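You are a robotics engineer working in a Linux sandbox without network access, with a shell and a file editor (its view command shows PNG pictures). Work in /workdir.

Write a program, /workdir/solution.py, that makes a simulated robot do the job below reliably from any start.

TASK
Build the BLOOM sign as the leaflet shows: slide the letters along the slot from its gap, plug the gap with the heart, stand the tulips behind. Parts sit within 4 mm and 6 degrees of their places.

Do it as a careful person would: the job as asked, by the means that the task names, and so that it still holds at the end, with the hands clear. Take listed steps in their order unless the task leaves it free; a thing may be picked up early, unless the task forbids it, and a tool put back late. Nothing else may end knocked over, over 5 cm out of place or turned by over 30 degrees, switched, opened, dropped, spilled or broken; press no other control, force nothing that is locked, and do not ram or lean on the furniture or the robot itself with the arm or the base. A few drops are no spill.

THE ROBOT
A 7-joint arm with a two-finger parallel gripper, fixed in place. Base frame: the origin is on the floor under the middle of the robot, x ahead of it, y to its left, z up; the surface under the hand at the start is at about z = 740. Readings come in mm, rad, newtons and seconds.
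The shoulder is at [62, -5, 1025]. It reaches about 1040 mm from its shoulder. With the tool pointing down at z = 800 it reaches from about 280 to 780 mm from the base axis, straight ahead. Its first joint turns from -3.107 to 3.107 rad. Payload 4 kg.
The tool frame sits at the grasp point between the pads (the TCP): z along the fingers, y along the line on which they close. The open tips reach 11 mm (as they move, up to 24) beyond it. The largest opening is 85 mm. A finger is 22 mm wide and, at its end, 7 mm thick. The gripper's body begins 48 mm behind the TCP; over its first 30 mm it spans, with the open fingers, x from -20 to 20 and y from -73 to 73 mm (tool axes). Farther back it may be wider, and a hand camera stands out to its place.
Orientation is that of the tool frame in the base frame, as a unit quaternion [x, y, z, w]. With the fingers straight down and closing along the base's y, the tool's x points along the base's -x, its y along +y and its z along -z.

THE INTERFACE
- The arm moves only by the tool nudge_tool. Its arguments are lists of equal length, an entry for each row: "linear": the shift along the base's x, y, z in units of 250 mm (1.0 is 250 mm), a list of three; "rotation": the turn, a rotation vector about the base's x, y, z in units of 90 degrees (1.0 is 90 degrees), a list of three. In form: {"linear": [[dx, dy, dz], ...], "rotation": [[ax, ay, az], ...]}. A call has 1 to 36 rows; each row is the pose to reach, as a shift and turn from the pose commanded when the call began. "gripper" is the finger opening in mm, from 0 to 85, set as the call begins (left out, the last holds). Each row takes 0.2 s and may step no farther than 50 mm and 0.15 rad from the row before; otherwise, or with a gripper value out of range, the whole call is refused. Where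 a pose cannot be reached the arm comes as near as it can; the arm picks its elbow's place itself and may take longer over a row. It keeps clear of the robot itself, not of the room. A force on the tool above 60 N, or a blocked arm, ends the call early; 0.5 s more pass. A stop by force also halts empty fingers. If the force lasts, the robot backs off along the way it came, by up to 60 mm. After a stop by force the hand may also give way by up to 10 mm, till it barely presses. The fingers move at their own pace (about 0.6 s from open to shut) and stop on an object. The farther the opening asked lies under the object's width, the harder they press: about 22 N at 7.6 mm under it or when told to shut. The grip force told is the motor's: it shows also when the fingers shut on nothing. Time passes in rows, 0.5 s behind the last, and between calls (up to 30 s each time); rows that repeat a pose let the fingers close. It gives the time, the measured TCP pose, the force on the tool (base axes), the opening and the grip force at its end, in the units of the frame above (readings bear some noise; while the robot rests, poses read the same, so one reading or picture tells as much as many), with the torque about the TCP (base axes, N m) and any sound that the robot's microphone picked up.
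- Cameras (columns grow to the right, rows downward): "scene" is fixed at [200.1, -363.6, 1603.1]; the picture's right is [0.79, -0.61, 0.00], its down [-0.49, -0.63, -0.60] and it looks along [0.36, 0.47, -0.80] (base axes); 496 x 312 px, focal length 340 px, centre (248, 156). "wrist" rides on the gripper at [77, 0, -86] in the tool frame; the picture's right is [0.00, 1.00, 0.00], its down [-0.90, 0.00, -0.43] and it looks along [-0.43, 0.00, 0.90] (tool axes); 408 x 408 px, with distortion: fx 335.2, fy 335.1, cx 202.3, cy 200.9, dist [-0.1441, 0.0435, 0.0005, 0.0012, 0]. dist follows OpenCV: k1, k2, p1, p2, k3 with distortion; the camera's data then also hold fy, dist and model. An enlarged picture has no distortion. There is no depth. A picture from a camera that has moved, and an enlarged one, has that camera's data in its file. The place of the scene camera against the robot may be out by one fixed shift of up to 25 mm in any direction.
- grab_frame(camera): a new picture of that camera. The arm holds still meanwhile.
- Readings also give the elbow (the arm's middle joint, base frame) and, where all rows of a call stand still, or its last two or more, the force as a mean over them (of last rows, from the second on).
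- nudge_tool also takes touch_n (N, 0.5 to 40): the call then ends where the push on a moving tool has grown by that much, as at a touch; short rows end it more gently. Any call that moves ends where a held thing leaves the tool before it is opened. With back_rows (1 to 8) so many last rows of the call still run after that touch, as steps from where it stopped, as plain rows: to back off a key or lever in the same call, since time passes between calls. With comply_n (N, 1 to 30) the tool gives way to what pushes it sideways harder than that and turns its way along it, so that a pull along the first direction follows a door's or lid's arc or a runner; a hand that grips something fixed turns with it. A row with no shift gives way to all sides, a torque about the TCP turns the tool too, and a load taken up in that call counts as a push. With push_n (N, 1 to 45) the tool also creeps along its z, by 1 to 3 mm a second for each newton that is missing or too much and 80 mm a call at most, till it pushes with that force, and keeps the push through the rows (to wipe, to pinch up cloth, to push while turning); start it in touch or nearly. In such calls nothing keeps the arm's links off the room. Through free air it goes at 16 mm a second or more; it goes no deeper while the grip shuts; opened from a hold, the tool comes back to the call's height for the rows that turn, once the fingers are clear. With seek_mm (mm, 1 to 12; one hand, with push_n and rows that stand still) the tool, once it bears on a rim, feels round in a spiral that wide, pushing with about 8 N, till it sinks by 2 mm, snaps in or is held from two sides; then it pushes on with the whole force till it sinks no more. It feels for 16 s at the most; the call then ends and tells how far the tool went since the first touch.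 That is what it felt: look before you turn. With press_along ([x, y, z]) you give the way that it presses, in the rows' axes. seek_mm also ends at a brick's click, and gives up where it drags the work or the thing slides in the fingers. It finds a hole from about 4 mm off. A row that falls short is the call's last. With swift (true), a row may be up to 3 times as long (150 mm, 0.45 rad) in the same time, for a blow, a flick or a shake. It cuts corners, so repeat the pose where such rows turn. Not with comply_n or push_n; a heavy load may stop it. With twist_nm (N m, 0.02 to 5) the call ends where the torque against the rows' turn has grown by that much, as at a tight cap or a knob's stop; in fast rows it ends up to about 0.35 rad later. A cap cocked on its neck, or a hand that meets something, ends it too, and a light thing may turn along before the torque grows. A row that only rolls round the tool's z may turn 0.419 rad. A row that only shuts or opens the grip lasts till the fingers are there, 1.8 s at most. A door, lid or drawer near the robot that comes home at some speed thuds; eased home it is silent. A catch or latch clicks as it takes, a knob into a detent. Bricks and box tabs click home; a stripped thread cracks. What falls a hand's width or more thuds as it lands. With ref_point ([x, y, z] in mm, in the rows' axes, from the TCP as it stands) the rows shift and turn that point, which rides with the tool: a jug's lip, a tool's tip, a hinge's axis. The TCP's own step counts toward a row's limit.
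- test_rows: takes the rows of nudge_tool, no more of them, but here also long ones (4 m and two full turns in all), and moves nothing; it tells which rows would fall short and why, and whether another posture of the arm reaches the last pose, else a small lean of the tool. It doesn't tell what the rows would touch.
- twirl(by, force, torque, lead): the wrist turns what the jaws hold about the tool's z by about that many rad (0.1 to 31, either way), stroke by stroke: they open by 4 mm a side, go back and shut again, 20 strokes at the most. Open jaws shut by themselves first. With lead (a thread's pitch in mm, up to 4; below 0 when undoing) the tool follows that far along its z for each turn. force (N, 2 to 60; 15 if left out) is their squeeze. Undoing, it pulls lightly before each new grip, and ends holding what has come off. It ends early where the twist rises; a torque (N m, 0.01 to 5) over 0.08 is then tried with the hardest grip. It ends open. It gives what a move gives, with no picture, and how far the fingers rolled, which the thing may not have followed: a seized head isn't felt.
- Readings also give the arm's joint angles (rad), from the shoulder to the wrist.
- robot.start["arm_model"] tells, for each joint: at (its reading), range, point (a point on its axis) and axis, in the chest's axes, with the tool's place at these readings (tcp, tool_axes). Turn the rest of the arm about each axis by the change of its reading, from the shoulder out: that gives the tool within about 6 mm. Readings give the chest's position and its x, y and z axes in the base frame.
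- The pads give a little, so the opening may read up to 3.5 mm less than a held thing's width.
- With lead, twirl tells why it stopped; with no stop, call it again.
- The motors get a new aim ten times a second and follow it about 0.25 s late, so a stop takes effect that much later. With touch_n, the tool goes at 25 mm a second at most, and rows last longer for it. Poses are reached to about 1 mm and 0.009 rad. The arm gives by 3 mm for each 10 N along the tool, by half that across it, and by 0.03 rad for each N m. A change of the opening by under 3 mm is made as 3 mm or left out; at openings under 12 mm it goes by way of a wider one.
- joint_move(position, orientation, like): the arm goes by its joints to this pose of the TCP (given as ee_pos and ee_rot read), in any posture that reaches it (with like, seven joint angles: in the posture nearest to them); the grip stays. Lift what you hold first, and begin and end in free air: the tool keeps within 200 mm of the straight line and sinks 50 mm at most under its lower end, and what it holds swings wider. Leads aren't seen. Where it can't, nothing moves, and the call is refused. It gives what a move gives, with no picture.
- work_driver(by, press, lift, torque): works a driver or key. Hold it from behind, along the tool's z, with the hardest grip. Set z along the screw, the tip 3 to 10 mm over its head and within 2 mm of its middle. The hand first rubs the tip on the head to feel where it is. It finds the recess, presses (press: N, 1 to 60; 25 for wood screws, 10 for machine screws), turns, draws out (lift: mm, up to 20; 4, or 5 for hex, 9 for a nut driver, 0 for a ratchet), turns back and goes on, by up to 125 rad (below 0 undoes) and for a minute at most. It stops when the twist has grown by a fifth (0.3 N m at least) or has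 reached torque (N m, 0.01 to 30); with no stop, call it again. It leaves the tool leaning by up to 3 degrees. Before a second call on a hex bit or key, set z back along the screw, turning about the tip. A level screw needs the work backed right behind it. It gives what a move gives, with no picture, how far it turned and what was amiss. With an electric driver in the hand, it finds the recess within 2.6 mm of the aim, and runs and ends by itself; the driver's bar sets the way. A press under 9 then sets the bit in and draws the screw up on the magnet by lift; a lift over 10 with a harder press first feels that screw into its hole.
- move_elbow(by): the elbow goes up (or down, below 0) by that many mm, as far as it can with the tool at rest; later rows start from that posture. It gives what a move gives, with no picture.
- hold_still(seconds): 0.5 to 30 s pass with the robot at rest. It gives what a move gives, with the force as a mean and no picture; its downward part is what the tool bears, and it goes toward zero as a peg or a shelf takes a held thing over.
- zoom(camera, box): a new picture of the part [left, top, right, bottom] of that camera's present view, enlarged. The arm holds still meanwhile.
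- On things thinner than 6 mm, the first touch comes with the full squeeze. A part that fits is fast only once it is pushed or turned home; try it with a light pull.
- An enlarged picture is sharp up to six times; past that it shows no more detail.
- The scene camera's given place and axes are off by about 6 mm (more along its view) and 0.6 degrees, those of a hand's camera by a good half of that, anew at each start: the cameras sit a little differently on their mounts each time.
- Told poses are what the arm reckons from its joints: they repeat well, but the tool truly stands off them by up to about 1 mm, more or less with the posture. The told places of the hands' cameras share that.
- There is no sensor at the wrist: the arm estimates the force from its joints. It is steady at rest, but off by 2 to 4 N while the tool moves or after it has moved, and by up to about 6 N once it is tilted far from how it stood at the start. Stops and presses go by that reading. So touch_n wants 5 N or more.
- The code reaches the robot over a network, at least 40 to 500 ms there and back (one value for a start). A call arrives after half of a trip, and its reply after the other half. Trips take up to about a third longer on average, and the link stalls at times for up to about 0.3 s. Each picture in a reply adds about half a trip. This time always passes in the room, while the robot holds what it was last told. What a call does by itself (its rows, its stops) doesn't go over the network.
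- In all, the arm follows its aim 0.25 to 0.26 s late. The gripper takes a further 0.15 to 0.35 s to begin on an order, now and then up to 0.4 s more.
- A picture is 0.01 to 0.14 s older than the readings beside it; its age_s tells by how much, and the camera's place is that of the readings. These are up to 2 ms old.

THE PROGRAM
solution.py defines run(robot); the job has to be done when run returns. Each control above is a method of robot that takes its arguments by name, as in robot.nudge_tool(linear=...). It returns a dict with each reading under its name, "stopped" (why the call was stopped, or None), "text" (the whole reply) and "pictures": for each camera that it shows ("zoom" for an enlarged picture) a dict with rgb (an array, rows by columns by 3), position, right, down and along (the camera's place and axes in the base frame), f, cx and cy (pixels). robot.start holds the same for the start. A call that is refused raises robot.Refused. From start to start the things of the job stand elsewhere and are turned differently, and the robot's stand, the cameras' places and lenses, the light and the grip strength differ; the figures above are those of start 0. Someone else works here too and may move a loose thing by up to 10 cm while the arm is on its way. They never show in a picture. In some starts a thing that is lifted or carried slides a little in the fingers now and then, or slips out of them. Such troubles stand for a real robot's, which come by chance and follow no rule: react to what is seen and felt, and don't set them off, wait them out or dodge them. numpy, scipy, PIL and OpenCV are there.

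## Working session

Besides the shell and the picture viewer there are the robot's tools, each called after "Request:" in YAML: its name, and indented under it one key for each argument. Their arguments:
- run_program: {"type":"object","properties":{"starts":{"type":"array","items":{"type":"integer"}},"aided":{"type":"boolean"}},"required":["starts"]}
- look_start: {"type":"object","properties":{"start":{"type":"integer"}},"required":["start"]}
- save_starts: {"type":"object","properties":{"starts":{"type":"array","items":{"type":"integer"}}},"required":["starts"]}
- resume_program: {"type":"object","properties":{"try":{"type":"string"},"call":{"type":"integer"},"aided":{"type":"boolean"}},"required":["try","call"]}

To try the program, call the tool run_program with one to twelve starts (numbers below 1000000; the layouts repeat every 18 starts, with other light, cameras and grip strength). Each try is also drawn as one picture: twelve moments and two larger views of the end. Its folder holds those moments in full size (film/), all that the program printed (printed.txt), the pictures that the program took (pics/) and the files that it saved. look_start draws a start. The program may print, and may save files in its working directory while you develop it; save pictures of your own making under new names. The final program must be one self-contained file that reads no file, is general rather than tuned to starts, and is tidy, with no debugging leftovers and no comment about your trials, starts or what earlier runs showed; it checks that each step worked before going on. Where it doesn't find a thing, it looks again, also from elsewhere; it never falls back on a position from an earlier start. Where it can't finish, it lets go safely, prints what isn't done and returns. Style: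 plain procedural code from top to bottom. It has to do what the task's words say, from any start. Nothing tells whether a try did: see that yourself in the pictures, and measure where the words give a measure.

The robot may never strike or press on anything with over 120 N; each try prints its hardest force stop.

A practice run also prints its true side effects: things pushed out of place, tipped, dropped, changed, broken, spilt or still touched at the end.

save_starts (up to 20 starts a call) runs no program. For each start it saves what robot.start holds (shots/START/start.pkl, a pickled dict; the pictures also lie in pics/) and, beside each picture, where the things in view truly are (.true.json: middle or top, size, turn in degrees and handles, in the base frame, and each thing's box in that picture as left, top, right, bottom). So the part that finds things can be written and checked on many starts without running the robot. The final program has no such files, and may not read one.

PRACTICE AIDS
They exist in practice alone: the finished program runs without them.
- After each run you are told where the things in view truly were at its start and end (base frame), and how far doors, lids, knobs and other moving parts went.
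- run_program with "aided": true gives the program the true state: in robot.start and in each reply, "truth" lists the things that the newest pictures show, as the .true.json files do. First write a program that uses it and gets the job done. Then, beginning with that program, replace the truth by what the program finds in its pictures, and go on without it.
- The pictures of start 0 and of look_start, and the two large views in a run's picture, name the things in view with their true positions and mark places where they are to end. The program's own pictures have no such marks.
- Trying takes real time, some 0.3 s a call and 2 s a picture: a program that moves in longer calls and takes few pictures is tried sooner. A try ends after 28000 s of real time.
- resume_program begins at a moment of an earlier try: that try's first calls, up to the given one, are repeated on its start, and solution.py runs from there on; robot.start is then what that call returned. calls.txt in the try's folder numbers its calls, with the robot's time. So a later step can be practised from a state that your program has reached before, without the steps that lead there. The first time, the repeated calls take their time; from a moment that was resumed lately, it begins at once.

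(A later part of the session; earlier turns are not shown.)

```bash
cd /workdir && cat src/50_survey.py
```

```text
# ---------------------------------------------------------------- finding things

def look_from_above(azimuth, radius, pitch):
    axes = tool_axes(azimuth, pitch)
    travel(pose(on_table(azimuth, radius, 410) - axes @ CAMERA_AT, axes), 85)
    return look()


def survey_pictures(azimuth, arcs=SURVEY):
    """Pictures from high above the table, along one arc and back along the next."""
    views = []
    for radius, pitch, offsets in arcs:
        way = 1 if wrap(np.radians(bearing(tool_pose()[:3, 3]) - azimuth)) > 0 else -1
        views += [look_from_above(azimuth + way * offset, radius, pitch) for offset in offsets]
    return views


def fixed_boxes():
    """The plinth and the cleats that hold it."""
    length, width, height = PLINTH_SIZE
    cleats = [box(world.plinth, (x, 0, CLEAT_SIZE[2] / 2 - height), CLEAT_SIZE) for x in (-CLEAT_X, CLEAT_X)]
    return [box(world.plinth, (0, 0, -height / 2), PLINTH_SIZE)] + cleats


def find_rack(views):
    """The drying block as a box, or None."""
    plinth = fixed_boxes()
    rack = find_slab(views, "pale", RACK_SIZE, lambda points: in_work_area(points) & (distance_to(plinth, points) > 19))
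    if rack is None:
        return None
    return box(refine(showing(views, rack[:3, 3]), RACK, rack, SLIDING)[1], *RACK.boxes[0])


def find_leaflet(views, cell=3.0):
    """The leaflet as a box, or None. Its lower edge is a long step from dark to bright behind the plinth."""
    points = apply(world.plinth, level_grid((-750, 110), (750, 350), -PLINTH_SIZE[2], cell))
    steps = seen = 0
    for view in views:
        brightness = np.log(view.rgb.mean(2, dtype=np.float32) + 20)
        (behind, shown), (ahead, also) = (sample(view, brightness, points + y * world.plinth[:3, 1]) for y in (3, -6))
        steps, seen = steps + np.clip(behind - ahead, -0.2, 0.2) * (shown & also), seen + (shown & also)
    steps = (steps / np.maximum(seen, 1)).astype(np.float32)
    width, _, height = LEAFLET_SIZE
    reach, best = int(width / 2 / cell), (0.07, None)
    for yaw in range(-40, 41):
        end = np.rint(reach * turn("z", yaw)[:2, 0]).astype(int)
        line = cv2.line(np.zeros((2 * reach + 1,) * 2, np.float32), reach - end, reach + end, 1)
        match = cv2.filter2D(steps, -1, line / line.sum(), borderType=cv2.BORDER_CONSTANT)
        if match.max() > best[0]:
            axes = world.plinth[:3, :3] @ turn("ZX", yaw, -LEAFLET_LEAN)
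            best = match.max(), box(pose(points.reshape(-1, 3)[match.argmax()], axes), (0, 0, height / 2), LEAFLET_SIZE)
    return best[1]


def find_furniture(views):
    world.furniture = fixed_boxes() + [found for found in (find_rack(views), find_leaflet(views)) if found]


def seeds(views, colour, count):
    """Up to so many places where the pictures agree on this colour and nothing explains it, the clearest first."""
    def votes_for(block):
        share, seen = agreement(views, colour, block.reshape(-1, *block.shape[2:]))
        return (np.maximum(share - 0.5, 0) * np.sqrt(seen)).reshape(block.shape[:3])

    points = np.array([apply(world.plinth, level_grid((-720, -330), (720, 420), height - PLINTH_SIZE[2], 6))
                       for height in range(10, 170, 12)])
    allowed = in_work_area(points) & (distance_to(world.furniture, points) > 4)
    votes = ndimage.uniform_filter(votes_for(points) * allowed, (3, 5, 5))
    while count and votes.max() > 0.03:
        index = np.unravel_index(votes.argmax(), votes.shape)
        around = tuple(slice(max(i - reach, 0), i + reach + 1) for i, reach in zip(index, (1, 2, 2)))
        if votes_for(points[around]).mean() > 0.025:
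            count -= 1
            yield points[index]
        votes[np.linalg.norm((points - points[index]) * (1, 1, 0.5), axis=-1) < 32] = 0


def resting(shape, axes, point, floor):
    """The pose with these axes that has the shape's middle over the point and stands on that height."""
    frame = pose(point - axes @ shape.middle, axes)
    return shifted(frame, UP * (floor - apply(frame, shape.points)[:, 2].min()))


def floor_under(point, upright):
    """The height of the table, of a top, or of the slot's floor under a point."""
    x, y, _ = apply(np.linalg.inv(world.plinth), point)
    if upright and abs(x) < -SLOT_END and abs(y - SLOT_Y) < 8:
        return world.plinth[2, 3] - SLOT_DEPTH
    top = np.append(point[:2], world.plinth[2, 3] - 1)
    return world.plinth[2, 3] if distance_to(world.furniture, top) < 0 else world.table


def fit_block(views, shape, seed, rests):
    """The best score and pose of a letter or the heart that rests near the seed."""
    frames = [resting(shape, turn("z", yaw) @ rest, seed, floor_under(seed, rest[2, 2] > 0.9))
              for rest in rests for yaw in range(0, 360, 20)]
    frames.sort(key=lambda frame: -score(views, shape, frame))
    fits = [refine(views, shape, frame, SLIDING, 6, 1) for frame in frames[:2 + len(rests) // 2]]
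    best = max(fits, key=lambda fit: fit[0])[1]
    turned = pose(best[:3, 3], best[:3, :3] @ turn("z", 180))
    return max((refine(views, shape, frame, SLIDING, 3, 0.3) for frame in (best, turned)), key=lambda fit: fit[0])


def tulip_ways(frame):
    return np.vstack([FREELY[:3], turns_about(*frame[:3, :2].T)])


def fit_tulip(views, shape, seed):
    """The best score and pose of a tulip whose head is near the seed."""
    seed = apply(refine(views, only(shape), pose(seed - shape.middle), FREELY[:3], 8, 1)[1], shape.middle)
    turns = [turn("ZY", yaw, tilt) for tilt in (2, 8, 20, 35, 50, 65, 76, 84, 92, 100) for yaw in range(0, 360, 6)]
    frames = [pose(seed - axes @ shape.middle, axes) for axes in turns]
    frames = [frame for frame in frames if frame[2, 3] > world.table - 15] or frames
    best = max(frames, key=lambda frame: support(views, shape, frame, "green")[0])
    return refine(views, shape, best, tulip_ways(best), 3, 0.3)


def clearly_better(fit, other, by=0.12):
    return other if other[0] > fit[0] + by * abs(fit[0]) else fit


def fit_thing(views, shapes, seed):
    """For each shape, its best score and pose at the seed. The plainest way of standing there is preferred."""
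    views = showing(views, seed)
    if shapes[0].kind == "tulip":
        return [fit_tulip(views, shape, seed) for shape in shapes]

    def good(fits):
        shape, (_, frame) = max(zip(shapes, fits), key=lambda pair: pair[1][0])
        return quality(views, shape, frame) > GOOD_FIT and quality(views, shape, frame, "pale") > -0.4

    fits = [fit_block(views, shape, seed, shape.rests[:1]) for shape in shapes]
    if not good(fits):
        fits = [clearly_better(fit, fit_block(views, shape, seed, shape.rests[1:])) for shape, fit in zip(shapes, fits)]
    if not good(fits):
        fits = [clearly_better(fit, refine(views, shape, fit[1], FREELY, 8, 0.5)) for shape, fit in zip(shapes, fits)]
    return fits


def supported(shape, frame):
    points = apply(frame, shape.points)
    return min(points[:, 2].min() - world.table, distance_to(world.furniture, points).min()) < 9


def find_parts(views, parts):
    """Gives each of these parts its pose, if it is seen."""
    for colour in dict.fromkeys(part.shape.colour for part in parts):
        wanted = [part for part in parts if part.shape.colour == colour]
        shapes = list({part.shape.kind: part.shape for part in wanted}.values())
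        finds, sure = [], 0
        for seed in seeds(views, colour, 2 * len(wanted) + 4):
            fits = fit_thing(views, shapes, seed)
            shape, (_, frame) = max(zip(shapes, fits), key=lambda pair: pair[1][0])
            merit = quality(showing(views, seed), shape, frame) * supported(shape, frame)
            sure += merit > GOOD_FIT
            if merit > POOR_FIT:
                take(views, shape, frame)
                finds.append({shape.kind: fit for shape, fit in zip(shapes, fits)})
            if sure == len(wanted):
                break
        if finds:
            scores = np.array([[fits[part.shape.kind][0] for fits in finds] for part in wanted])
            for row, column in zip(*linear_sum_assignment(-scores)):
                wanted[row].pose = finds[column][wanted[row].shape.kind][1]


def find_sign():
    """Finds the plinth, first roughly with the room's camera, and calibrates the wrist camera on its holes."""
    world.furniture = [box(np.eye(4), (0, 0, world.table), (4000, 4000, 2 * TULIP_LENGTH + 12))]
    scene = make_view(world.robot.grab_frame(camera="scene")["pictures"]["scene"], on_wrist=False)
    balance_light([scene])
    rough = find_slab([scene], "orange", PLINTH_SIZE, in_work_area)
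    for azimuth in ([] if rough is None else [np.clip(bearing(rough[:3, 3]), -62, 62)]) + [0, -55, 55]:
        views = survey_pictures(azimuth)
        balance_light(views)
        world.plinth = find_slab(views, "orange", PLINTH_SIZE, in_work_area)
        if world.plinth is not None:
            break
    else:
        raise Setback("the plinth is not seen")
    world.furniture += [found for found in [find_leaflet(views)] if found]
    holes, front, close = apply(world.plinth, HOLES), bearing(world.plinth[:3, 3]), []
    stops = [(2, side, 0, 245) for side in (150, 50, -50, -150)]
    stops += [(1, -140, 15, 330), (1, -80, -15, 350), (1, 0, 25, 300), (1, 80, -15, 350), (1, 140, 15, 330)]
    for hole, side, pitch, distance in stops:
        tool = viewpoint(holes[hole], front + side, pitch, distance)
        if reachable(tool) and clearance([tool], hand_balls(85), obstacles())[0] > 5:
            travel(tool, 85)
            close.append(look())
    for _ in range(2):
        calibrate(views + close)
    return views if abs(azimuth - front) < 8 else survey_pictures(front)


def still_there(views, part):
    return part.pose is not None and filled(views, part.shape, part.pose, 0.65 if part.placed else 0.78)


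def update_parts(views):
    """Keeps the poses that the pictures bear out and looks for the other parts."""
    for view in views:
        view.taken[:], view.masks = 0, {}
    for part in world.parts:
        if still_there(views, part):
            take(views, part.shape, part.pose)
        else:
            part.pose, part.placed = None, False
    find_parts(views, [part for part in world.parts if part.pose is None])


def take_stock(views):
    """Brings the furniture and the parts up to date, with more pictures if these leave a doubt."""
    world.overview = views
    find_furniture(views)
    update_parts(views)
    if not all(still_there(views, part) for part in world.parts):
        update_parts(views + survey_pictures(bearing(world.plinth[:3, 3]), SEARCH))


def centre_of(part):
    return apply(part.pose, part.shape.middle)


def close_viewpoints(part):
    """Two tool poses from which the camera sees a part broadside, unhidden and from different sides."""
    marks = apply(part.pose, part.shape.balls[:, :3])
    target, boxes = (marks.min(0) + marks.max(0)) / 2, things(part)
    tools = np.array([viewpoint(target, side, pitch, distance) for side in range(0, 360, 15)
                      for pitch in (25, 10, -5, -20) for distance in (250, 310)])
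    tools = tools[reachable(tools)]
    tools = tools[clearance(tools, hand_balls(85), obstacles()) > 25]
    if len(tools) < 2:
        raise Setback(f"no place to look at the {part.name} from")
    eyes = tools[:, :3, :3] @ CAMERA_AT + tools[:, :3, 3]
    sights = unit(eyes - target)
    facing = np.abs(sights @ part.pose[:3, :3])
    merit = np.sqrt(1 - facing[:, 2] ** 2) if part.shape.kind == "tulip" else facing[:, 1]
    merit = merit + 2 * np.mean([in_sight(eyes, mark, boxes) for mark in marks], axis=0)
    merit -= np.linalg.norm(eyes - target, axis=1) / 600 + np.abs(posture(tools)[2]) / 20
    first = merit.argmax()
    second = (merit + 2.5 * np.minimum(np.linalg.norm(sights - sights[first], axis=1), 0.8)).argmax()
    return tools[first], tools[second]


def hide_others(views, part):
    for other in world.parts:
        if other is not part and other.pose is not None and other.shape.colour == part.shape.colour:
            take(views, other.shape, other.pose)


def fit_leaning(views, shape, near):
    """The best score and pose of a letter or the heart that may lean any way, with its middle about as in `near`."""
    middle = apply(near, shape.middle)
    frames = [pose(middle - axes @ shape.middle, axes) for axes in Rotation.random(900, 1).as_matrix()]
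    frames.sort(key=lambda frame: -score(views, shape, frame))
    fits = [refine(views, shape, frame, FREELY, 8, 1) for frame in [near] + frames[:7]]
    return refine(views, shape, max(fits, key=lambda fit: fit[0])[1], FREELY, 2)


def identify(views, part):
    """Which of the loose parts of this one's colour the close pictures show, and its pose."""
    for frame, half in world.furniture:
        take(views, slab_shape(2 * half), frame @ pose(half * UP))
    alike = [other for other in world.parts if other.shape.colour == part.shape.colour and not other.placed]
    rivals = list({other.name: other for other in alike + [part]}.values())
    fits = fit_thing(views, [rival.shape for rival in rivals], centre_of(part))
    winner, (_, frame) = max(zip(rivals, fits), key=lambda pair: pair[1][0])
    if quality(views, winner.shape, frame) < POOR_FIT:
        raise Setback(f"the {part.name} is not where it was")
    if part.shape.kind != "tulip" and (frame[2, 2] < 0.9999 or quality(views, winner.shape, frame) < SHARP_FIT):
        fits = [clearly_better(fit, fit_leaning(views, rival.shape, fit[1]), 0.03) for rival, fit in zip(rivals, fits)]
        winner, (_, frame) = max(zip(rivals, fits), key=lambda pair: pair[1][0])
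    return winner, frame


def inspect(part):
    """Measures a part from close by. Returns the pictures, or None if it turned out to be another letter."""
    views, normal = [], 2 if part.shape.kind == "tulip" else 1
    for _ in range(2):
        for tool in close_viewpoints(part):
            travel(tool, 85)
            views.append(look_closely(apply(part.pose, part.shape.points), border=20))
        hide_others(views, part)
        winner, frame = identify(views, part)
        change = np.linalg.inv(part.pose) @ frame
        part.pose = winner.pose
        winner.pose = frame
        if winner is not part:
            return None
        as_expected = np.linalg.norm(apply(change, part.shape.middle) - part.shape.middle) < 12
        if as_expected and abs(change[normal, normal]) > 0.9 and quality(views, part.shape, frame) > GOOD_FIT:
            break
    if quality(views, part.shape, part.pose) < GOOD_FIT - 0.1:
        raise Setback(f"the {part.name} is not clearly seen")
    return views
```

```bash
cd /workdir && cat src/60_plan.py src/80_run.py
```

```text
# ---------------------------------------------------------------- choosing grips

def make_grip(point, axes, depth, width, spare, cost, final=False):
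    """A grip in the part's frame, with the fingertips `depth` beyond the point. `final` ones suit the plinth."""
    tips = FINGERTIP + finger_advance(width)
    return SimpleNamespace(tool=pose(point + axes[:, 2] * (depth - tips), axes), point=np.array(point, float),
                           width=width, opening=min(width + 2 * spare, 85), cost=cost, final=final)


def block_grips(shape):
    """By the faces, or by the ends of the foot, which serves to stand a fallen one up."""
    grips = []
    point = np.array([-8.0 if shape.kind == "L" else 0.0, 0, 42 if shape.kind == "heart" else 50])
    for side in (0, 180):
        for tilt in (0, 12, -12, 24, -24, 36, -36, 50, -50, 70, -70, 90, -90):
            axes = turn("YZ", tilt, side) @ POINT_DOWN
            grips += [make_grip(point, axes, 16, THICKNESS, spare, abs(tilt) / 8 + (12 - spare) / 3, abs(tilt) < 40)
                      for spare in (12, 7)]
        for tilt in (40, -40, 50, -50, 70, -70, 94, -94, 135, -135, 180):
            axes = turn("XZ", tilt, side + 90) @ POINT_DOWN
            grips += [make_grip(np.array([0, 0, 12.0]), axes, depth, shape.length, 7, 6 - depth / 2)
                      for depth in (2, 7)]
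    return grips


def tulip_grips():
    """By the head with the stem in view of the camera, or across it to lay it elsewhere."""
    head = np.array([0, 0, HEAD_AT])
    grips = [make_grip(head, tool_axes(0, -tilt), depth, 31, spare, abs(tilt - 24) / 10 + (15 - depth) / 6
                       + (9 - spare) / 3, True) for tilt in (16, 24, 31, 38) for depth in (15, 7) for spare in (9, 5)]
    for side in (0, 180):
        for tilt in (60, 72, 84, 96, 108):
            axes, cost = tool_axes(0, -tilt) @ turn("z", side), abs(tilt - 84) / 12
            grips += [make_grip(head, axes, 9, 31, spare, cost + (9 - spare) / 3) for spare in (8, 4)]
            for height in (82, 68, 54, 40, 26):
                grips += [make_grip(np.array([0, 0, height]), axes, 1 + height / 14, 8, spare,
                                    cost + (82 - height) / 16 + (9 - spare) / 3) for spare in (9, 5)]
    return grips


def grips_of(shape):
    return tulip_grips() if shape.kind == "tulip" else block_grips(shape)


def upturned(frame):
    """A tulip's pose, rolled about its stem so that its x points as far up as it can."""
    side = unit(np.cross(frame[:3, 2], UP + (1e-6, 0, 0)))
    return pose(frame[:3, 3], np.column_stack([np.cross(side, frame[:3, 2]), side, frame[:3, 2]]))


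def rolls(frame, step=10):
    return np.array([frame @ pose(axes=turn("z", roll)) for roll in range(0, 360, step)])


def effort(tools, grip, boxes):
    """How awkward it is to grip or let go at each of these tool poses; infinite where it can't be done."""
    cost = np.full(len(tools), np.inf)
    backed = tools @ pose((0, 0, -HOVER))
    able = np.flatnonzero((tools[:, 2, 2] < -0.55) & reachable(tools) & reachable(backed)
                          & reachable(shifted(tools, 30 * UP)))
    shut, spread = hand_balls(grip.width), hand_balls(grip.opening)
    able = able[(ball_centres(tools[able], shut)[..., 2] - shut[:, 3]).min(1) > world.table + 1.5]
    if len(able):
        tools = tools[able]
        boxes = [b for b in boxes if distance_to([b], tools[:, :3, 3]).min() < 330]
        sweep = [(tools @ pose((0, 0, -back)), spread) for back in (0, 20, 50)]
        sweep += [(shifted(tools, rise * UP), shut) for rise in (0, 35)]
        free = np.min([clearance(poses, balls + np.outer(balls[:, 3] > 5, (0, 0, 0, 2)), boxes)
                       for poses, balls in sweep], axis=0)
        stretch, _, roll = posture(tools)
        strain = np.maximum(stretch - 690, 0) / 20 + np.maximum(np.abs(roll) - 2.2, 0) * 2 + 2 * (1 + tools[:, 2, 2])
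        cost[able] = np.where(free > 0.5, 0.1 * np.maximum(10 - free, 0) ** 2 + strain, np.inf)
    return cost


def in_sight(eyes, target, boxes):
    """Whether the straight lines from the eyes to the target pass all the boxes."""
    lines = target + (eyes[:, None] - target) * np.linspace(0.15, 1, 30)[:, None]
    return distance_to(boxes, lines).min(1) > 4


def cheapest(tools, costs):
    return costs.min(), tools[costs.argmin()]


def pick_up_option(part, grip, boxes):
    """The cost and the tool pose for taking a part with this grip."""
    if part.shape.kind == "tulip":
        tools = rolls(upturned(part.pose)) @ grip.tool
        return cheapest(tools, effort(tools, grip, boxes) + grip.cost + 12 * np.abs(tools[:, 2, 1]))
    leans = np.array([0, 5, -5, 10, -10, 15, -15] if grip.final else [0])
    tools = np.array([part.pose @ turned_about(grip.point, turn("x", lean)) @ grip.tool for lean in leans])
    return cheapest(tools, effort(tools, grip, boxes) + grip.cost + np.abs(leans) / 2)


def put_in_option(part, home, grip, boxes):
    """The cost and the tool pose for putting a part into the plinth with this grip."""
    if not grip.final:
        return np.inf, None
    if part.shape.kind == "tulip":
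        tools = rolls(world.plinth @ home, 5) @ grip.tool
        eyes = tools[:, :3, :3] @ CAMERA_AT + tools[:, :3, 3] + HOLE_DEPTH * UP
        seen = in_sight(eyes, apply(world.plinth @ home, HOLE_DEPTH * UP), boxes)
        return cheapest(tools, effort(tools, grip, boxes) + np.where(seen, 0, np.inf))
    facings = rolls(pose(), 180 if part.name in ("O", "heart") else 360)
    at_gap, at_end = (world.plinth @ frame @ facings @ grip.tool for frame in (GAP, home))
    hidden = (part.name == "heart") * (at_gap[:, :3, 0] @ world.plinth[:3, 0] < 0)
    return cheapest(at_gap, np.maximum(effort(at_gap, grip, boxes), effort(at_end, grip, boxes)) + 2 * hidden)


def bareness(spot):
    """The share of bare table that the overview shows around a spot."""
    disc = np.array([[turn("z", angle)[0] * radius for angle in range(0, 360, 30)] for radius in (20, 50, 75)])
    return agreement(world.overview, "table", np.append(spot[:2], world.table) + disc)[0].mean()


def parking_places(shape, rests, boxes):
    """Poses on the bare table before the plinth where the part may be set down for a new grip."""
    spots = [apply(world.plinth, (x, y, -PLINTH_SIZE[2])) for y in (-125, -165) for x in range(-280, 281, 70)]
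    spots = [spot for spot in spots if bareness(spot) > 0.6]
    spots.sort(key=lambda spot: np.linalg.norm(spot - world.plinth[:3, 3]) - 3 * min(distance_to(boxes, spot), 110))
    frames = []
    for spot in spots[:5]:
        for axes in (turn("z", yaw) @ rest for rest in rests for yaw in range(0, 360, 30)):
            middle = axes @ (shape.middle - shape.points.mean(0))
            frames.append(resting(shape, axes, spot + middle, world.table))
    return np.array([frame for frame in frames if clearance([frame], shape.balls, boxes)[0] > 18]).reshape(-1, 4, 4)


def plan(part, home):
    """The first move of the cheapest way to the part's home, straight or by way of new grips on the table."""
    boxes, grips = things(part), grips_of(part.shape)
    take_costs, takes = zip(*[pick_up_option(part, grip, boxes) for grip in grips])
    put_costs, puts = zip(*[put_in_option(part, home, grip, boxes) for grip in grips])
    grip_costs, onward = np.array([grip.cost for grip in grips]), np.array(put_costs)
    i = np.argmin(onward + take_costs)
    best = SimpleNamespace(cost=onward[i] + take_costs[i], grip=grips[i], take=takes[i], put=puts[i], parks=False)
    places = parking_places(part.shape, part.shape.rests[:3], boxes) if best.cost > REGRIP_COST else []
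    if len(places):
        table = np.array([effort(places @ grip.tool, grip, boxes) for grip in grips])
        for _ in range(2):
            via = table + (table + (onward + grip_costs)[:, None]).min(0) + REGRIP_COST
            onward = via.min(1)
            i = np.argmin(onward + take_costs)
            if onward[i] + take_costs[i] < best.cost:
                best = SimpleNamespace(cost=onward[i] + take_costs[i], grip=grips[i], take=takes[i],
                                       put=places[via[i].argmin()] @ grips[i].tool, parks=True)
    return best


def plan_drag(part):
    """The tool pose that has the shut fingertips on top of a part, and the shift that draws it most into the open."""
    boxes, balls = things(part), part.shape.balls
    line = centre_of(part) + np.outer(np.arange(60), UP)
    top = line[distance_to([box(part.pose, *piece) for piece in part.shape.boxes], line) < 0][-1]
    grips = [make_grip(top, tool_axes(side, pitch), 0, 0, 0, abs(pitch) / 10)
             for side in range(0, 360, 20) for pitch in (0, 12, -12, 25, -25, 38, -38, 52)]
    tools = np.array([grip.tool for grip in grips])
    at_start = effort(tools, grips[0], boxes) + [grip.cost for grip in grips]
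    fallen = shifted(part.pose, (world.table - apply(part.pose, part.shape.points)[:, 2].min()) * UP)
    best = np.inf, None, None
    for shift in (length * turn("z", way)[0] for way in range(0, 360, 20) for length in (40, 70, 110)):
        free = clearance([shifted(part.pose, shift * f) for f in np.linspace(0, 1, 10)], balls, boxes)
        if free.min() > min(free[0], 4) - 2:
            costs = at_start + sum(effort(shifted(tools, shift * f), grips[0], boxes) for f in (0.5, 1))
            radius = np.linalg.norm((top + shift - world.shoulder)[:2])
            costs += max(abs(radius - 530) - 130, 0) / 3 - min(clearance([shifted(fallen, shift)], balls, boxes)[0], 60)
            costs += np.linalg.norm(shift) / 10 - 40 * bareness(top + shift)
            if costs.min() < best[0]:
                best = *cheapest(tools, costs), shift
    if best[1] is None:
        raise Setback(f"no room to grip the {part.name}")
    return best[1:]


# ---------------------------------------------------------------- the job

def open_places():
    return [(name, home) for name, home in HOMES if not any(part.placed and part.home is home for part in world.parts)]


def loose(name):
    parts = [part for part in world.parts if part.name == name and not part.placed and part.pose is not None]
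    if not parts:
        raise Setback(f"the {name} is not seen")
    return parts


def free_hemmed_in_tulips():
    """Moves away those lying tulips that the finished letters would leave too little room to grip."""
    for name, home in HOMES[-len(TULIPS):]:
        for part in [part for part in world.parts if part.name == name and part.pose is not None]:
            if abs(part.pose[2, 2]) > 0.7 or world.parts[len(WORD)].placed:
                continue
            now, parts = plan(part, home), world.parts
            world.parts = [SimpleNamespace(shape=SHAPES[other], pose=world.plinth @ place)
                           for other, place in HOMES if other != name]
            later, world.parts = plan(part, home), parts
            if now.parks and now.cost + 3 < later.cost:
                work_on(part, home, only_park=True)


def next_step():
    """The letters go in reading order, then the heart, then the tulips, the easiest first."""
    places = open_places()
    options = [(part, home) for name, home in (places if places[0][0] in TULIPS else places[:1]) for part in loose(name)]
    if len(options) > 1:
        options.sort(key=lambda option: -100 if in_slot(option[0]) else plan(*option).cost)
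    work_on(*options[0])


def free_the_hand():
    """Sets down what the hand holds, or just draws the hand back from the things."""
    if holding() and in_slot(SimpleNamespace(name=world.held.name, pose=held_pose())):
        let_go()
    elif holding():
        move_by(40 * UP, 15, touch_n=15)
        boxes, shape = things(), world.held.shape
        for rests in (shape.rests[:3], [turn("y", -65)], [held_pose()[:3, :3]]):
            places = parking_places(shape, rests, boxes)
            costs = effort(tool_for(places), world.grip, boxes)
            if np.isfinite(costs).any():
                return set_down(places[costs.argmin()])
        raise Setback(f"no place to set the {world.held.name} down")
    else:
        world.held = None
        if tool_pose()[2, 3] < world.table + TULIP_LENGTH + 30:
            set_fingers(max(world.reading["gripper_width"], 24))
            move(tool_pose() @ pose((0, 0, -HOVER)), 25)


def start_world(robot):
    joints = np.array(robot.start["arm_model"]["point"])
    world.robot, world.reading = robot, robot.start
    world.shoulder = np.array(robot.start["chest position"]) + (joints[0, 0], joints[0, 1], joints[1, 2])
    world.table, world.camera_fix, world.held, world.overview = TABLE_GUESS, np.eye(4), None, None
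    world.parts = [SimpleNamespace(name=name, shape=SHAPES[name], pose=None, placed=False) for name, _ in HOMES]


def check_sign():
    """Withdraws the hand and sees that every part is still in its place."""
    view = look_from_above(bearing(world.plinth[:3, 3]), 450, 33)
    for part in world.parts:
        part.placed = filled([view], part.shape, part.pose, 0.6)
    if open_places():
        raise Setback("the sign is not whole")


def build():
    """Looks over the table and does what is left of the job."""
    free_the_hand()
    raise_elbow()
    take_stock(survey_pictures(bearing(world.plinth[:3, 3])) if world.overview else find_sign())
    free_hemmed_in_tulips()
    for _ in range(4 * len(HOMES)):
        if not open_places():
            return check_sign()
        next_step()
    raise Setback("the work does not get on")


def run(robot):
    start_world(robot)
    for _ in range(ROUNDS):
        try:
            build()
            print("The sign is built.")
            return
        except (Setback, robot.Refused) as setback:
            print("Setback:", setback)
    try:
        free_the_hand()
    except (Setback, robot.Refused) as setback:
        print("Setback:", setback)
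    print("Not done:", ", ".join(name for name, _ in open_places()) or "the last check")
```

```bash
cd /workdir && cat src/70_act.py; cat t33.py; cat dev.py; cat mk.sh; cat hooks.py; cat logtail.py
```

```text
# ---------------------------------------------------------------- handling the parts

def holding():
    return world.held is not None and world.reading["gripper_width"] > 3.5


def check_hold():
    if not holding():
        raise Setback(f"the {world.held.name} has left the fingers")


def held_pose():
    return tool_pose() @ world.in_hand


def ways_of(part):
    if part.shape.kind == "tulip":
        return tulip_ways(part.pose)
    return SLIDING if part.pose[2, 2] > 0.9999 else FREELY


def between_pads(frame, grip):
    """A part's pose in the tool frame once the pads have squared and centred it."""
    point = apply(frame, grip.point)
    if grip.width < 2 * HEAD_RADIUS - 4 or grip.width > 2 * HEAD_RADIUS + 4:
        frame = turned_about(point, spin(spin_between(frame[:3, :3] @ grip.tool[:3, 1], np.eye(3)[1]))) @ frame
    return shifted(frame, (0, -point[1], 0))


def take_hold(part, grip, tool, views):
    """Goes over the part, sees that it is still there, comes down and shuts the fingers."""
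    if part.shape.kind == "tulip":
        part.pose = tool @ np.linalg.inv(grip.tool)
    travel(tool @ pose((0, 0, -HOVER)), grip.opening)
    view = look()
    hide_others([view], part)
    before, views = part.pose, showing(views + [view], centre_of(part))
    after = refine(views, part.shape, before, ways_of(part), 1.0)[1]
    alone = refine([view], only(part.shape), after, SLIDING[:2], 3.0, 0.3)[1]
    if not filled([view], part.shape, after) or np.linalg.norm(alone[:3, 3] - after[:3, 3]) > 4:
        raise Setback(f"the {part.name} has been moved")
    part.pose, tool = after, after @ np.linalg.inv(before) @ tool
    move(tool @ pose((0, 0, -HOVER + 15)))
    if not move(tool, 20, touch_n=10):
        raise Setback(f"the hand met something on its way to the {part.name}")
    move_by(0.6 * (tool - tool_pose())[:3, 3])
    if not -5 < set_fingers(0) - grip.width < 3:
        set_fingers(grip.opening)
        raise Setback(f"the {part.name} is not rightly between the fingers")
    world.held, world.grip = part, grip
    world.in_hand = between_pads(np.linalg.inv(tool_pose()) @ part.pose, grip)


def lift():
    rose = move_by(35 * UP, 15, touch_n=15)
    check_hold()
    if not rose:
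        raise Setback(f"the {world.held.name} does not come up")


def sight_load():
    """Measures in a picture how far the held part has slid or turned between the pads."""
    shape, view, tool = world.held.shape, look(), tool_pose()
    red, green, _ = cv2.split(view.rgb * world.gains)
    view.masks["pale"] = ((green > 0.8 * red) & (red > 0.95 * green) & (red > 70)).astype(np.float32)
    view.range, is_tulip = 120.0, shape.kind == "tulip"
    view.free |= sum(colour_mask(view, colour) for colour in shape.layers) > 0 if is_tulip else 1
    hide_others([view], world.held)
    across, pads = tool[:3, 1], apply(tool @ np.linalg.inv(world.grip.tool), world.grip.point)
    down, athwart = unit(across * across[2] - UP), np.cross(across, held_pose()[:3, 2])

    def fit(angles, leans, turns):
        frames = [shifted(turned_about(pads, spin(across * angle) @ spin(athwart * lean)) @ held_pose(), slide * down)
                  for angle in np.radians(angles) for lean in np.radians(leans) for slide in (0, 8, 16, 24)]
        frame = max(frames, key=lambda frame: score([view], shape, frame))
        return refine([view], shape, frame, np.vstack([shifts_along(across, down)] + turns), 3, 0.1, pads)

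    if is_tulip:
        leans, turns = range(-8, 9, 4), [turns_about(across, athwart)]
        frame = clearly_better(fit([0], leans, [turns[0][1:]]), fit(range(0, 360, 8), leans, turns))[1]
        if world.grip.final:
            frame = refine([view], only(shape, "green"), frame, turns[0], 3, 0.1, apply(frame, shape.middle))[1]
    else:
        frame = clearly_better(fit([0], [0], []), fit(range(0, 360, 8), [0], [turns_about(across)]), 0.025)[1]
    world.in_hand = np.linalg.inv(tool) @ frame


def tool_for(frame):
    """The tool pose that has the held part at this pose."""
    return frame @ np.linalg.inv(world.in_hand)


def can_put(frame):
    return np.isfinite(effort(tool_for(frame)[None], world.grip, things())[0])


def hover_over(frame, height):
    """Carries the held part to so high over a pose, as it now lies in the fingers. Returns whether it can go there."""
    travel(shifted(tool_for(frame), height * UP))
    sight_load()
    if not can_put(frame):
        return False
    move(shifted(tool_for(frame), height * UP), 15)
    return True


def let_go():
    """Opens the fingers and draws them back."""
    world.held.pose, world.held = held_pose(), None
    set_fingers(world.grip.opening)
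    move(tool_pose() @ pose((0, 0, -HOVER)), 25)


def set_down(frame):
    """Sets the held part on the table at this pose, or as it hangs if it has swung too far in the fingers."""
    hover_over(frame, world.table + load_reach() + 30 - tool_for(frame)[2, 3])
    hand = hand_balls(world.grip.width)
    hand_height = (ball_centres([tool_pose()], hand)[0, :, 2] - hand[:, 3]).min() - world.table
    load_height = apply(held_pose(), world.held.shape.points)[:, 2].min() - world.table
    move_by(-min(load_height + 12, hand_height - 1.5) * UP, 8, touch_n=6)
    check_hold()
    let_go()


def drag_clear(part):
    """Presses a fingertip lightly on a part that has no room for a grip, and draws it into the open."""
    tool, shift = plan_drag(part)
    travel(tool @ pose((0, 0, -HOVER)), 0)
    move(tool @ pose((0, 0, -15)), 20, touch_n=10)
    move_by(-25 * UP + 15 * tool[:3, 2] * (1, 1, 0), 5, touch_n=5)
    move_by(shift, 4, push_n=7, press_along=[0, 0, -1])
    move_by(15 * UP, 15)
    move(tool_pose() @ pose((0, 0, -HOVER)), 25)
    take_stock(survey_pictures(bearing(world.plinth[:3, 3])))


def lower_into(goal, depth):
    """Lowers the held part to the goal, which lies so deep in the plinth. Returns how far it stays short."""
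    move(shifted(tool_for(goal), (depth + 9) * UP), 15)
    for height in np.linspace(6, 3, 8):
        move_by((goal[:3, 3] + (depth + height) * UP - held_pose()[:3, 3]) * (0.6, 0.6, 1))
        if np.linalg.norm((goal - held_pose())[:2, 3]) < 0.4:
            break
    move_by((goal[2, 3] - 6 - held_pose()[2, 3]) * UP, 5, touch_n=6)
    check_hold()
    return held_pose()[2, 3] - goal[2, 3]


def feel_into(goal, force):
    """Lets the arm feel for the opening from the rim. Returns how far the part stays short."""
    follow([tool_pose()], push_n=force, seek_mm=3.0, press_along=[0, 0, -1])
    check_hold()
    return held_pose()[2, 3] - goal[2, 3]


def sight_tip(view):
    """Measures where the held tulip's tip is, in an enlarged picture that has the plinth's wood behind it."""
    pixel, view.range = project(view, held_pose()[:3, 3])
    view.free = cv2.circle(0 * view.free, pixel.astype(int), int(10 * view.focal[0] / view.range), 1, -1)
    red, green, _ = cv2.split(view.rgb * world.gains)
    view.masks = {"green": (green > 0.9 * red).astype(np.float32)}
    frame = refine([view], world.held.shape, held_pose(), tulip_ways(held_pose())[3:], 1.5, 0.05)[1]
    world.in_hand = np.linalg.inv(tool_pose()) @ frame


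def drop_in(tool):
    """Takes the held letter or heart down through the gap to the floor of the slot."""
    goal = world.plinth @ GAP @ pose(axes=turn("z", 180 * (in_plinth(tool @ world.in_hand)[0, 0] < 0)))
    for _ in range(3):
        if not hover_over(goal, SLOT_DEPTH + 36):
            break
        if lower_into(goal, SLOT_DEPTH) < 7 or feel_into(goal, 14) < 7:
            return
        move_by(25 * UP, 15)
    raise Setback(f"the {world.held.name} does not go into the gap")


def slide_home(home):
    """Slides the held letter along the slot till it meets the end or the letter before it."""
    along = world.plinth[:3, 0]
    for _ in range(3):
        set_fingers(THICKNESS + 12)
        set_fingers(0)
        check_hold()
        left = in_plinth(held_pose())[0, 3] - home[0, 3]
        if left < 12 or move_by(-along * (left - 10), 20, touch_n=12):
            move_by(-along * (in_plinth(held_pose())[0, 3] - home[0, 3] + 8), 4, touch_n=7)
            if in_plinth(held_pose())[0, 3] - home[0, 3] < 5:
                return
    raise Setback(f"the {world.held.name} sticks in the slot")


def plant(tool, home):
    """Stands the held tulip in its hole, steering the tip of its stem by the wrist camera."""
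    home = home @ pose(axes=turn("z", heading(in_plinth(tool @ world.in_hand)[:3, 0])))

    def look_at_tip():
        return look_closely(np.array([held_pose()[:3, 3], apply(world.plinth @ home, HOLE_DEPTH * UP)]), 25)

    for _ in range(3):
        if not hover_over(world.plinth @ home, HOLE_DEPTH + 40):
            break
        move_by(-20 * UP, 15)
        view = look_at_tip()
        update_plinth([view])
        for _ in range(4):
            sight_tip(view)
            short = lower_into(world.plinth @ home, HOLE_DEPTH)
            if short < 4:
                return
            if short > HOLE_DEPTH - 4:
                world.in_hand = world.in_hand @ pose((0, 0, world.plinth[2, 3] - held_pose()[2, 3]))
            move_by((world.plinth[2, 3] + 4 - held_pose()[2, 3]) * UP)
            view = look_at_tip()
    raise Setback(f"the {world.held.name} tulip does not go into its hole")


def confirm(part, home):
    """Sees from above that a part that was just let go stands at its home."""
    view = look()
    update_plinth([view])
    hide_others([view], part)
    shape, frame = only(part.shape), world.plinth @ home
    frame = pose(frame[:3, 3], frame[:3, :3] @ turn("z", 180 * (in_plinth(part.pose)[0, 0] < 0)))
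    part.pose = refine(showing([view], apply(frame, shape.middle)), shape, frame, SLIDING[:2], 2.0)[1]
    limit = 7.0 if part.shape.kind == "tulip" else 3.0
    if not filled([view], shape, part.pose) or np.linalg.norm((part.pose - frame)[:3, 3]) > limit:
        raise Setback(f"the {part.name} does not stand at its place")
    part.pose, part.placed, part.home = frame, True, home


def at_home(part, home):
    """Whether a part's measured pose is that of its home."""
    frame = np.linalg.inv(home) @ in_plinth(part.pose)
    if part.shape.kind == "tulip":
        return np.linalg.norm(frame[:2, 3]) < 4 and abs(frame[2, 3]) < 3 and frame[2, 2] > 0.995
    facing = abs(frame[0, 0]) if part.name in ("O", "heart") else frame[0, 0]
    return np.linalg.norm(frame[:3, 3]) < 2.5 and facing > 0.995 and frame[2, 2] > 0.995


def in_slot(part):
    x, y, z = in_plinth(part.pose)[:3, 3]
    return part.name in WORD and abs(x) < GAP_X + 8 and abs(y - SLOT_Y) < 4 and z < -SLOT_DEPTH / 2


def work_on(part, home, only_park=False):
    """One pick and place that brings a part to its home or nearer to it."""
    views = inspect(part)
    if views is None:
        return
    if at_home(part, home):
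        part.placed, part.home = True, home
        return
    if in_slot(part):
        boxes = things(part)
        options = [(pick_up_option(part, grip, boxes), grip) for grip in grips_of(part.shape) if grip.final]
        (_, tool), grip = min(options, key=lambda option: option[0][0])
        take_hold(part, grip, tool, views)
    else:
        step = plan(part, home)
        if not np.isfinite(step.cost):
            return drag_clear(part)
        if only_park and not step.parks:
            return
        take_hold(part, step.grip, step.take, views)
        lift()
        if step.parks:
            return set_down(step.put @ np.linalg.inv(step.grip.tool))
        if part.shape.kind == "tulip":
            plant(step.put, home)
        else:
            drop_in(step.put)
    if part.name in WORD:
        slide_home(home)
    let_go()
    confirm(part, home)


exec(open("dev.py").read())
for r in sys.argv[1:]:
    log,S=snaps_of(r); out=[]
    for sn in S:
        if sn[1]!='inspect': continue
        part=restore(log,sn)
        idx=[j for j in range(sn[0],min(sn[0]+9,len(log))) if log[j]['call']=='zoom' and log[j]['tag']=='inspect'][:2]
        V=[view_at(log,j) for j in idx]; hide_others(V,part); t=time.time()
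        w,f=identify(V,part); n=part.name; part=w; part.pose=f
        import re
        c=compare(part,V[0].truth+V[1].truth); x=np.abs([float(a) for a in re.findall(r'-?\d+\.\d*',c)])
        out.append(f"{part.name} {quality(V,part.shape,f):.2f}/{quality(V,part.shape,f,list(part.shape.layers)[1]):.2f}"+(f' {c} {time.time()-t:.0f}s' if x.max()>2 or n!=part.name else ''))
    print(r,'; '.join(out))
import glob,pickle,json,time,sys,os
exec(''.join(open(f).read() for f in sorted(glob.glob('/workdir/src/*.py'))))
np.set_printoptions(precision=2,suppress=True,linewidth=170)
def reset():
    world.camera_fix=np.eye(4); world.table=740.; world.gains=np.ones(3); world.shoulder=np.array([60,0,1025.]); world.parts=[]; world.furniture=[]; world.held=None
def load(path):
    if isinstance(path,int): path=sorted(glob.glob(f'/workdir/runs/0[01][09]_start{path}'))[-1]
    return pickle.load(open(path+'/log.pkl','rb'))
def views_of(log,tag=None):
    out=[]
    for i,q in enumerate(log):
        if 'ee_pos' in q: world.reading=q
        if q['call']!='start' and q['pictures'] and (tag is None or q['tag']==tag):
            k,p=list(q['pictures'].items())[0]
            v=make_view(dict(p,rgb=cv2.imdecode(p['rgb'],1)),q['kw'].get('camera')=='wrist'); v.index=i; v.truth=q.get('truth'); v.tag=q['tag']; out.append(v)
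    return out
def truth_of(log):
    T={}
    for q in log:
        for t in q.get('truth') or []:
            T.setdefault((t['name'],round(t['centre'][0]/8),round(t['centre'][1]/8)),t)
    return list(T.values())
def montage(ims,cols,path='/workdir/v/a.png',size=None):
    if size: ims=[cv2.resize(i,None,fx=size/max(i.shape[:2]),fy=size/max(i.shape[:2]),interpolation=cv2.INTER_AREA if size<max(i.shape[:2]) else cv2.INTER_CUBIC) for i in ims]
    H=max(i.shape[0] for i in ims);W=max(i.shape[1] for i in ims)
    ims=[cv2.copyMakeBorder(i,0,H-i.shape[0],0,W-i.shape[1],0) for i in ims]
    while len(ims)%cols: ims.append(np.zeros((H,W,3),np.uint8))
    cv2.imwrite(path,np.vstack([np.hstack(ims[i:i+cols]) for i in range(0,len(ims),cols)])[:,:,::-1])
NAMES={'B':'sign letter b','L':'sign letter l','O':'sign letter o','M':'sign letter m','heart':'heart block','red':'red wooden tulip','yellow':'yellow wooden tulip','purple':'purple wooden tulip'}
def new_parts(): return [SimpleNamespace(name=n,shape=SHAPES[n],pose=None,placed=False) for n in WORD+['heart']+TULIPS]
def prep(s):
    reset(); log=load(s); world.plinth,world.camera_fix,world.table,world.gains=pickle.load(open(f'/workdir/v/cal{s}.pkl','rb'))
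    return log
def compare(p,T):
    if p.pose is None: return 'NONE'
    h={'heart':30.75,'O':41.5}.get(p.name,72 if p.shape.kind=='tulip' else 42)
    c=apply(p.pose,[0,0,h]); t=min((t for t in T if t['name']==NAMES[p.name]),key=lambda t:np.linalg.norm(c-t['centre']))
    tilt=angle_between(p.pose[:3,2],UP); m=180 if p.name in('O','heart') else 360
    dy=(heading(p.pose[:3,0])-t['yaw']+m/2)%m-m/2
    return f"{(c-t['centre']).round(1)} tilt {tilt-t['tilt']:.1f}"+('' if p.shape.kind=='tulip' else f' yaw {dy:.1f}')
def overlay(v,things,k=2):
    im=cv2.resize(v.rgb,None,fx=k,fy=k,interpolation=cv2.INTER_CUBIC)
    big=SimpleNamespace(**vars(v)); big.focal=v.focal*k; big.centre=(v.centre+.5)*k-.5; big.free=np.ones(im.shape[:2],'u1')
    for sh,fr in things:
        if fr is None: continue
        for c,l in sh.layers.items():
            d=silhouette(big,l,fr)
            if d:
                m=np.zeros(im.shape[:2],'u1'); m[d[0]]=d[1]; im[(m-cv2.erode(m,np.ones((3,3))))>0]=(255,255,0) if c==sh.colour else (255,0,255)
    return im
def replay(path):
    """loads a whole run, calibrates, returns log"""
    log=load(path); reset(); world.reading=log[0]
    V=views_of(log); sv=[v for v in V if v.tag=='survey_pictures'][:11]
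    balance_light(sv); world.plinth=find_slab(sv,'orange',PLINTH_SIZE,in_work_area)
    first=min(v.index for v in V if v.tag=='inspect')
    cl=[v for v in V if v.index<first and v.on_wrist]
    for _ in range(2): calibrate(cl)
    return log

def restore(log,snap):
    """puts the world as it was at a snapshot; returns the part that was the argument"""
    import copy
    i,name,w,arg=copy.deepcopy(snap); vars(world).update(w)
    for p in world.parts: p.shape=SHAPES[p.name]
    world.held=None if w['held'] is None else world.parts[w['held']]
    world.reading=next(q for q in log[:i][::-1] if 'ee_pos' in q)
    return None if arg is None else world.parts[arg]
def view_at(log,j):
    world.reading=next(q for q in log[:j+1][::-1] if 'ee_pos' in q); q=log[j]
    p=list(q['pictures'].values())[0]; v=make_view(dict(p,rgb=cv2.imdecode(p['rgb'],1)),q['kw'].get('camera')=='wrist'); v.index=j; v.truth=q.get('truth'); return v
def snaps_of(run): return load('/workdir/runs/'+run),pickle.load(open(f'/workdir/runs/{run}/snaps.pkl','rb'))
cat src/*.py hooks.py logtail.py > solution.py && python -m py_compile solution.py && python -m pyflakes solution.py 2>/dev/null | head


# ---- development hooks
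import time as _tm
_NAMES={'B':'sign letter b','L':'sign letter l','O':'sign letter o','M':'sign letter m','heart':'heart block','red':'red wooden tulip','yellow':'yellow wooden tulip','purple':'purple wooden tulip'}
def _cmp(p,frame=None):
    frame=p.pose if frame is None else frame
    T=[t for q in world.robot.log[-3:] for t in q.get('truth') or [] if t['name']==_NAMES[p.name]][::-1]
    if frame is None or not T: return ''
    h={'heart':30.75,'O':41.5}.get(p.name,72 if p.shape.kind=='tulip' else 42); c=apply(frame,[0,0,h])
    T=[t for t in world.robot.log[-1].get('truth') or [] if t['name']==_NAMES[p.name]] or T
    t=min(T,key=lambda t:np.linalg.norm(c-t['centre'])); m=180 if p.name in('O','heart') else 360
    return f"err{(c-t['centre']).round(1).tolist()} tilt {angle_between(frame[:3,2],UP):.1f}/{t['tilt']}"+('' if p.shape.kind=='tulip' else f" dyaw {(heading(frame[:3,0])-t['yaw']+m/2)%m-m/2:.1f}")
_notes=[]
def _note(*a): _notes.append(' '.join(str(x) for x in a))
_snaps=[]
def _snap(name,a):
    import copy
    w={k:v for k,v in vars(world).items() if k not in('robot','overview','reading')}
    w['parts']=[SimpleNamespace(**{k:v for k,v in vars(p).items() if k not in('shape',)}) for p in world.parts]
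    ix=lambda p: next((i for i,q in enumerate(world.parts) if q is p),None)
    w['held']=ix(world.held)
    _snaps.append((len(world.robot.log),name,copy.deepcopy(w),ix(a[0]) if a else None))
def _hook(name,after):
    f=globals()[name]
    def g(*a,**k):
        old=getattr(world,'tag',''); world.tag=name; before=getattr(world,'in_hand',None); pl=getattr(world,'plinth',None)
        if name in('sight_load','inspect','take_hold','take_stock','confirm','sight_tip'): _snap(name,a)
        try: r=f(*a,**k)
        finally: world.tag=old
        world._before=before; world._pl=pl
        s=after(r,*a,**k)
        if s: _note(f'[{len(world.robot.log)-1}]',name,s)
        return r
    globals()[name]=g
_r=lambda x,n=1: np.round(x,n).tolist()
def _big(p,frame=None,lim=2.5):
    s=_cmp(p,frame)
    import re
    e=re.findall(r'-?\d+\.?\d*',s)
    return s if e and (max(abs(float(x)) for x in e[:3])>lim or abs(float(e[3])-float(e[4]))>2) else ''
_hook('inspect',lambda r,p: _big(p) and f"{p.name} {_cmp(p)}")
_hook('take_hold',lambda r,p,g,t,v: f"{p.name} w {world.reading['gripper_width']} s {g.point[2]:.0f} tilt {angle_between(t[:3,2],-UP):.0f}")
_hook('lower_into',lambda r,g,d: abs(r)>1.5 and f"short {r:.1f} F {world.reading['force']}")
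_hook('feel_into',lambda r,g,d: f"short {r:.1f}")
_hook('sight_load',lambda r: (_big(world.held,held_pose()) or np.abs(world.in_hand-world._before)[:3,3].max()>4) and f"{world.held.name} moved {_r((world.in_hand-world._before)[:3,3],1)} turned {np.degrees(Rotation.from_matrix(world.in_hand[:3,:3]@world._before[:3,:3].T).magnitude()):.0f} {_cmp(world.held,held_pose())}")
_hook('sight_tip',lambda r,v: np.abs(world.in_hand-world._before)[:3,3].max()>3 and f"moved {_r((world.in_hand-world._before)[:3,3],1)} {_cmp(world.held,held_pose())}")
_hook('slide_home',lambda r,h: np.abs(in_plinth(held_pose())[:3,3]-h[:3,3]).max()>2 and f"end {_r(in_plinth(held_pose())[:3,3]-h[:3,3])}")
_hook('confirm',lambda r,p,h: _big(p) and f"{p.name} {_cmp(p)}")
_hook('take_stock',lambda r,v: ' '.join(p.name+('*' if p.placed else '?' if p.pose is None else '') for p in world.parts))
_hook('survey_pictures',lambda r,*a: len(a)>1 and 'search')
_hook('set_down',lambda r,a: 'ok')
_hook('plan_drag',lambda r,p: f'{p.name} {_r(r[1],0)} {_r(r[0][:3,2],2)}')
_hook('drag_clear',lambda r,a: '')


# ---- development logging
import pickle as _pk, time as _tm, traceback as _tb, builtins as _bi
def print(*a, **k):
    _note(*a); _bi.print('[%d]' % (len(world.robot.log) - 1), *a)
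class _Log:
    def __init__(s, robot):
        s._r = robot; s.start = robot.start; s.Refused = robot.Refused; s.log = []; s._keep('start', {}, robot.start)
    def _keep(s, name, kw, r):
        q = dict(r); q['call'] = name; q['kw'] = kw; q['tag'] = getattr(world, 'tag', '')
        q['pictures'] = {k: dict(p, rgb=cv2.imencode('.png', p['rgb'])[1]) for k, p in r.get('pictures', {}).items()}
        s.log.append(q)
    def __getattr__(s, name):
        f = getattr(s._r, name)
        def call(**kw):
            r = f(**kw); s._keep(name, kw, r); tag = getattr(world, 'tag', '')
            st = r.get('stopped') or ('SHORT' if 'out of reach' in r.get('text', '') and name != 'move_elbow' else '')
            if st and not ('as was asked' in st and tag in ('lower_into', 'slide_home', 'set_down', 'drag_clear')) and tag != 'feel_into':
                print(tag, st[:70], r['ee_pos'])
            if 'heard' in r.get('text', ''): print(tag, r.get('heard'))
            return r
        return call
_run = run
def run(robot):
    log = _Log(robot); t = _tm.time(); c = _tm.process_time()
    try:
        _run(log)
    except Exception:
        print(_tb.format_exc()[-500:])
    last = {t['name']: t for q in log.log for t in q.get('truth') or []}
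    print('rims', sum('lower_into' in n for n in _notes), 'parks', sum('set_down' in n and 'ok' in n for n in _notes), 'tilts', [last[_NAMES[n]]['tilt'] for n in TULIPS if _NAMES[n] in last], 'real', round(_tm.time() - t))
    open('notes.txt', 'w').write('\n'.join(_notes) + '\n')
    _pk.dump(_snaps, open('snaps.pkl', 'wb'))
    _pk.dump(log.log, open('log.pkl', 'wb'))
```

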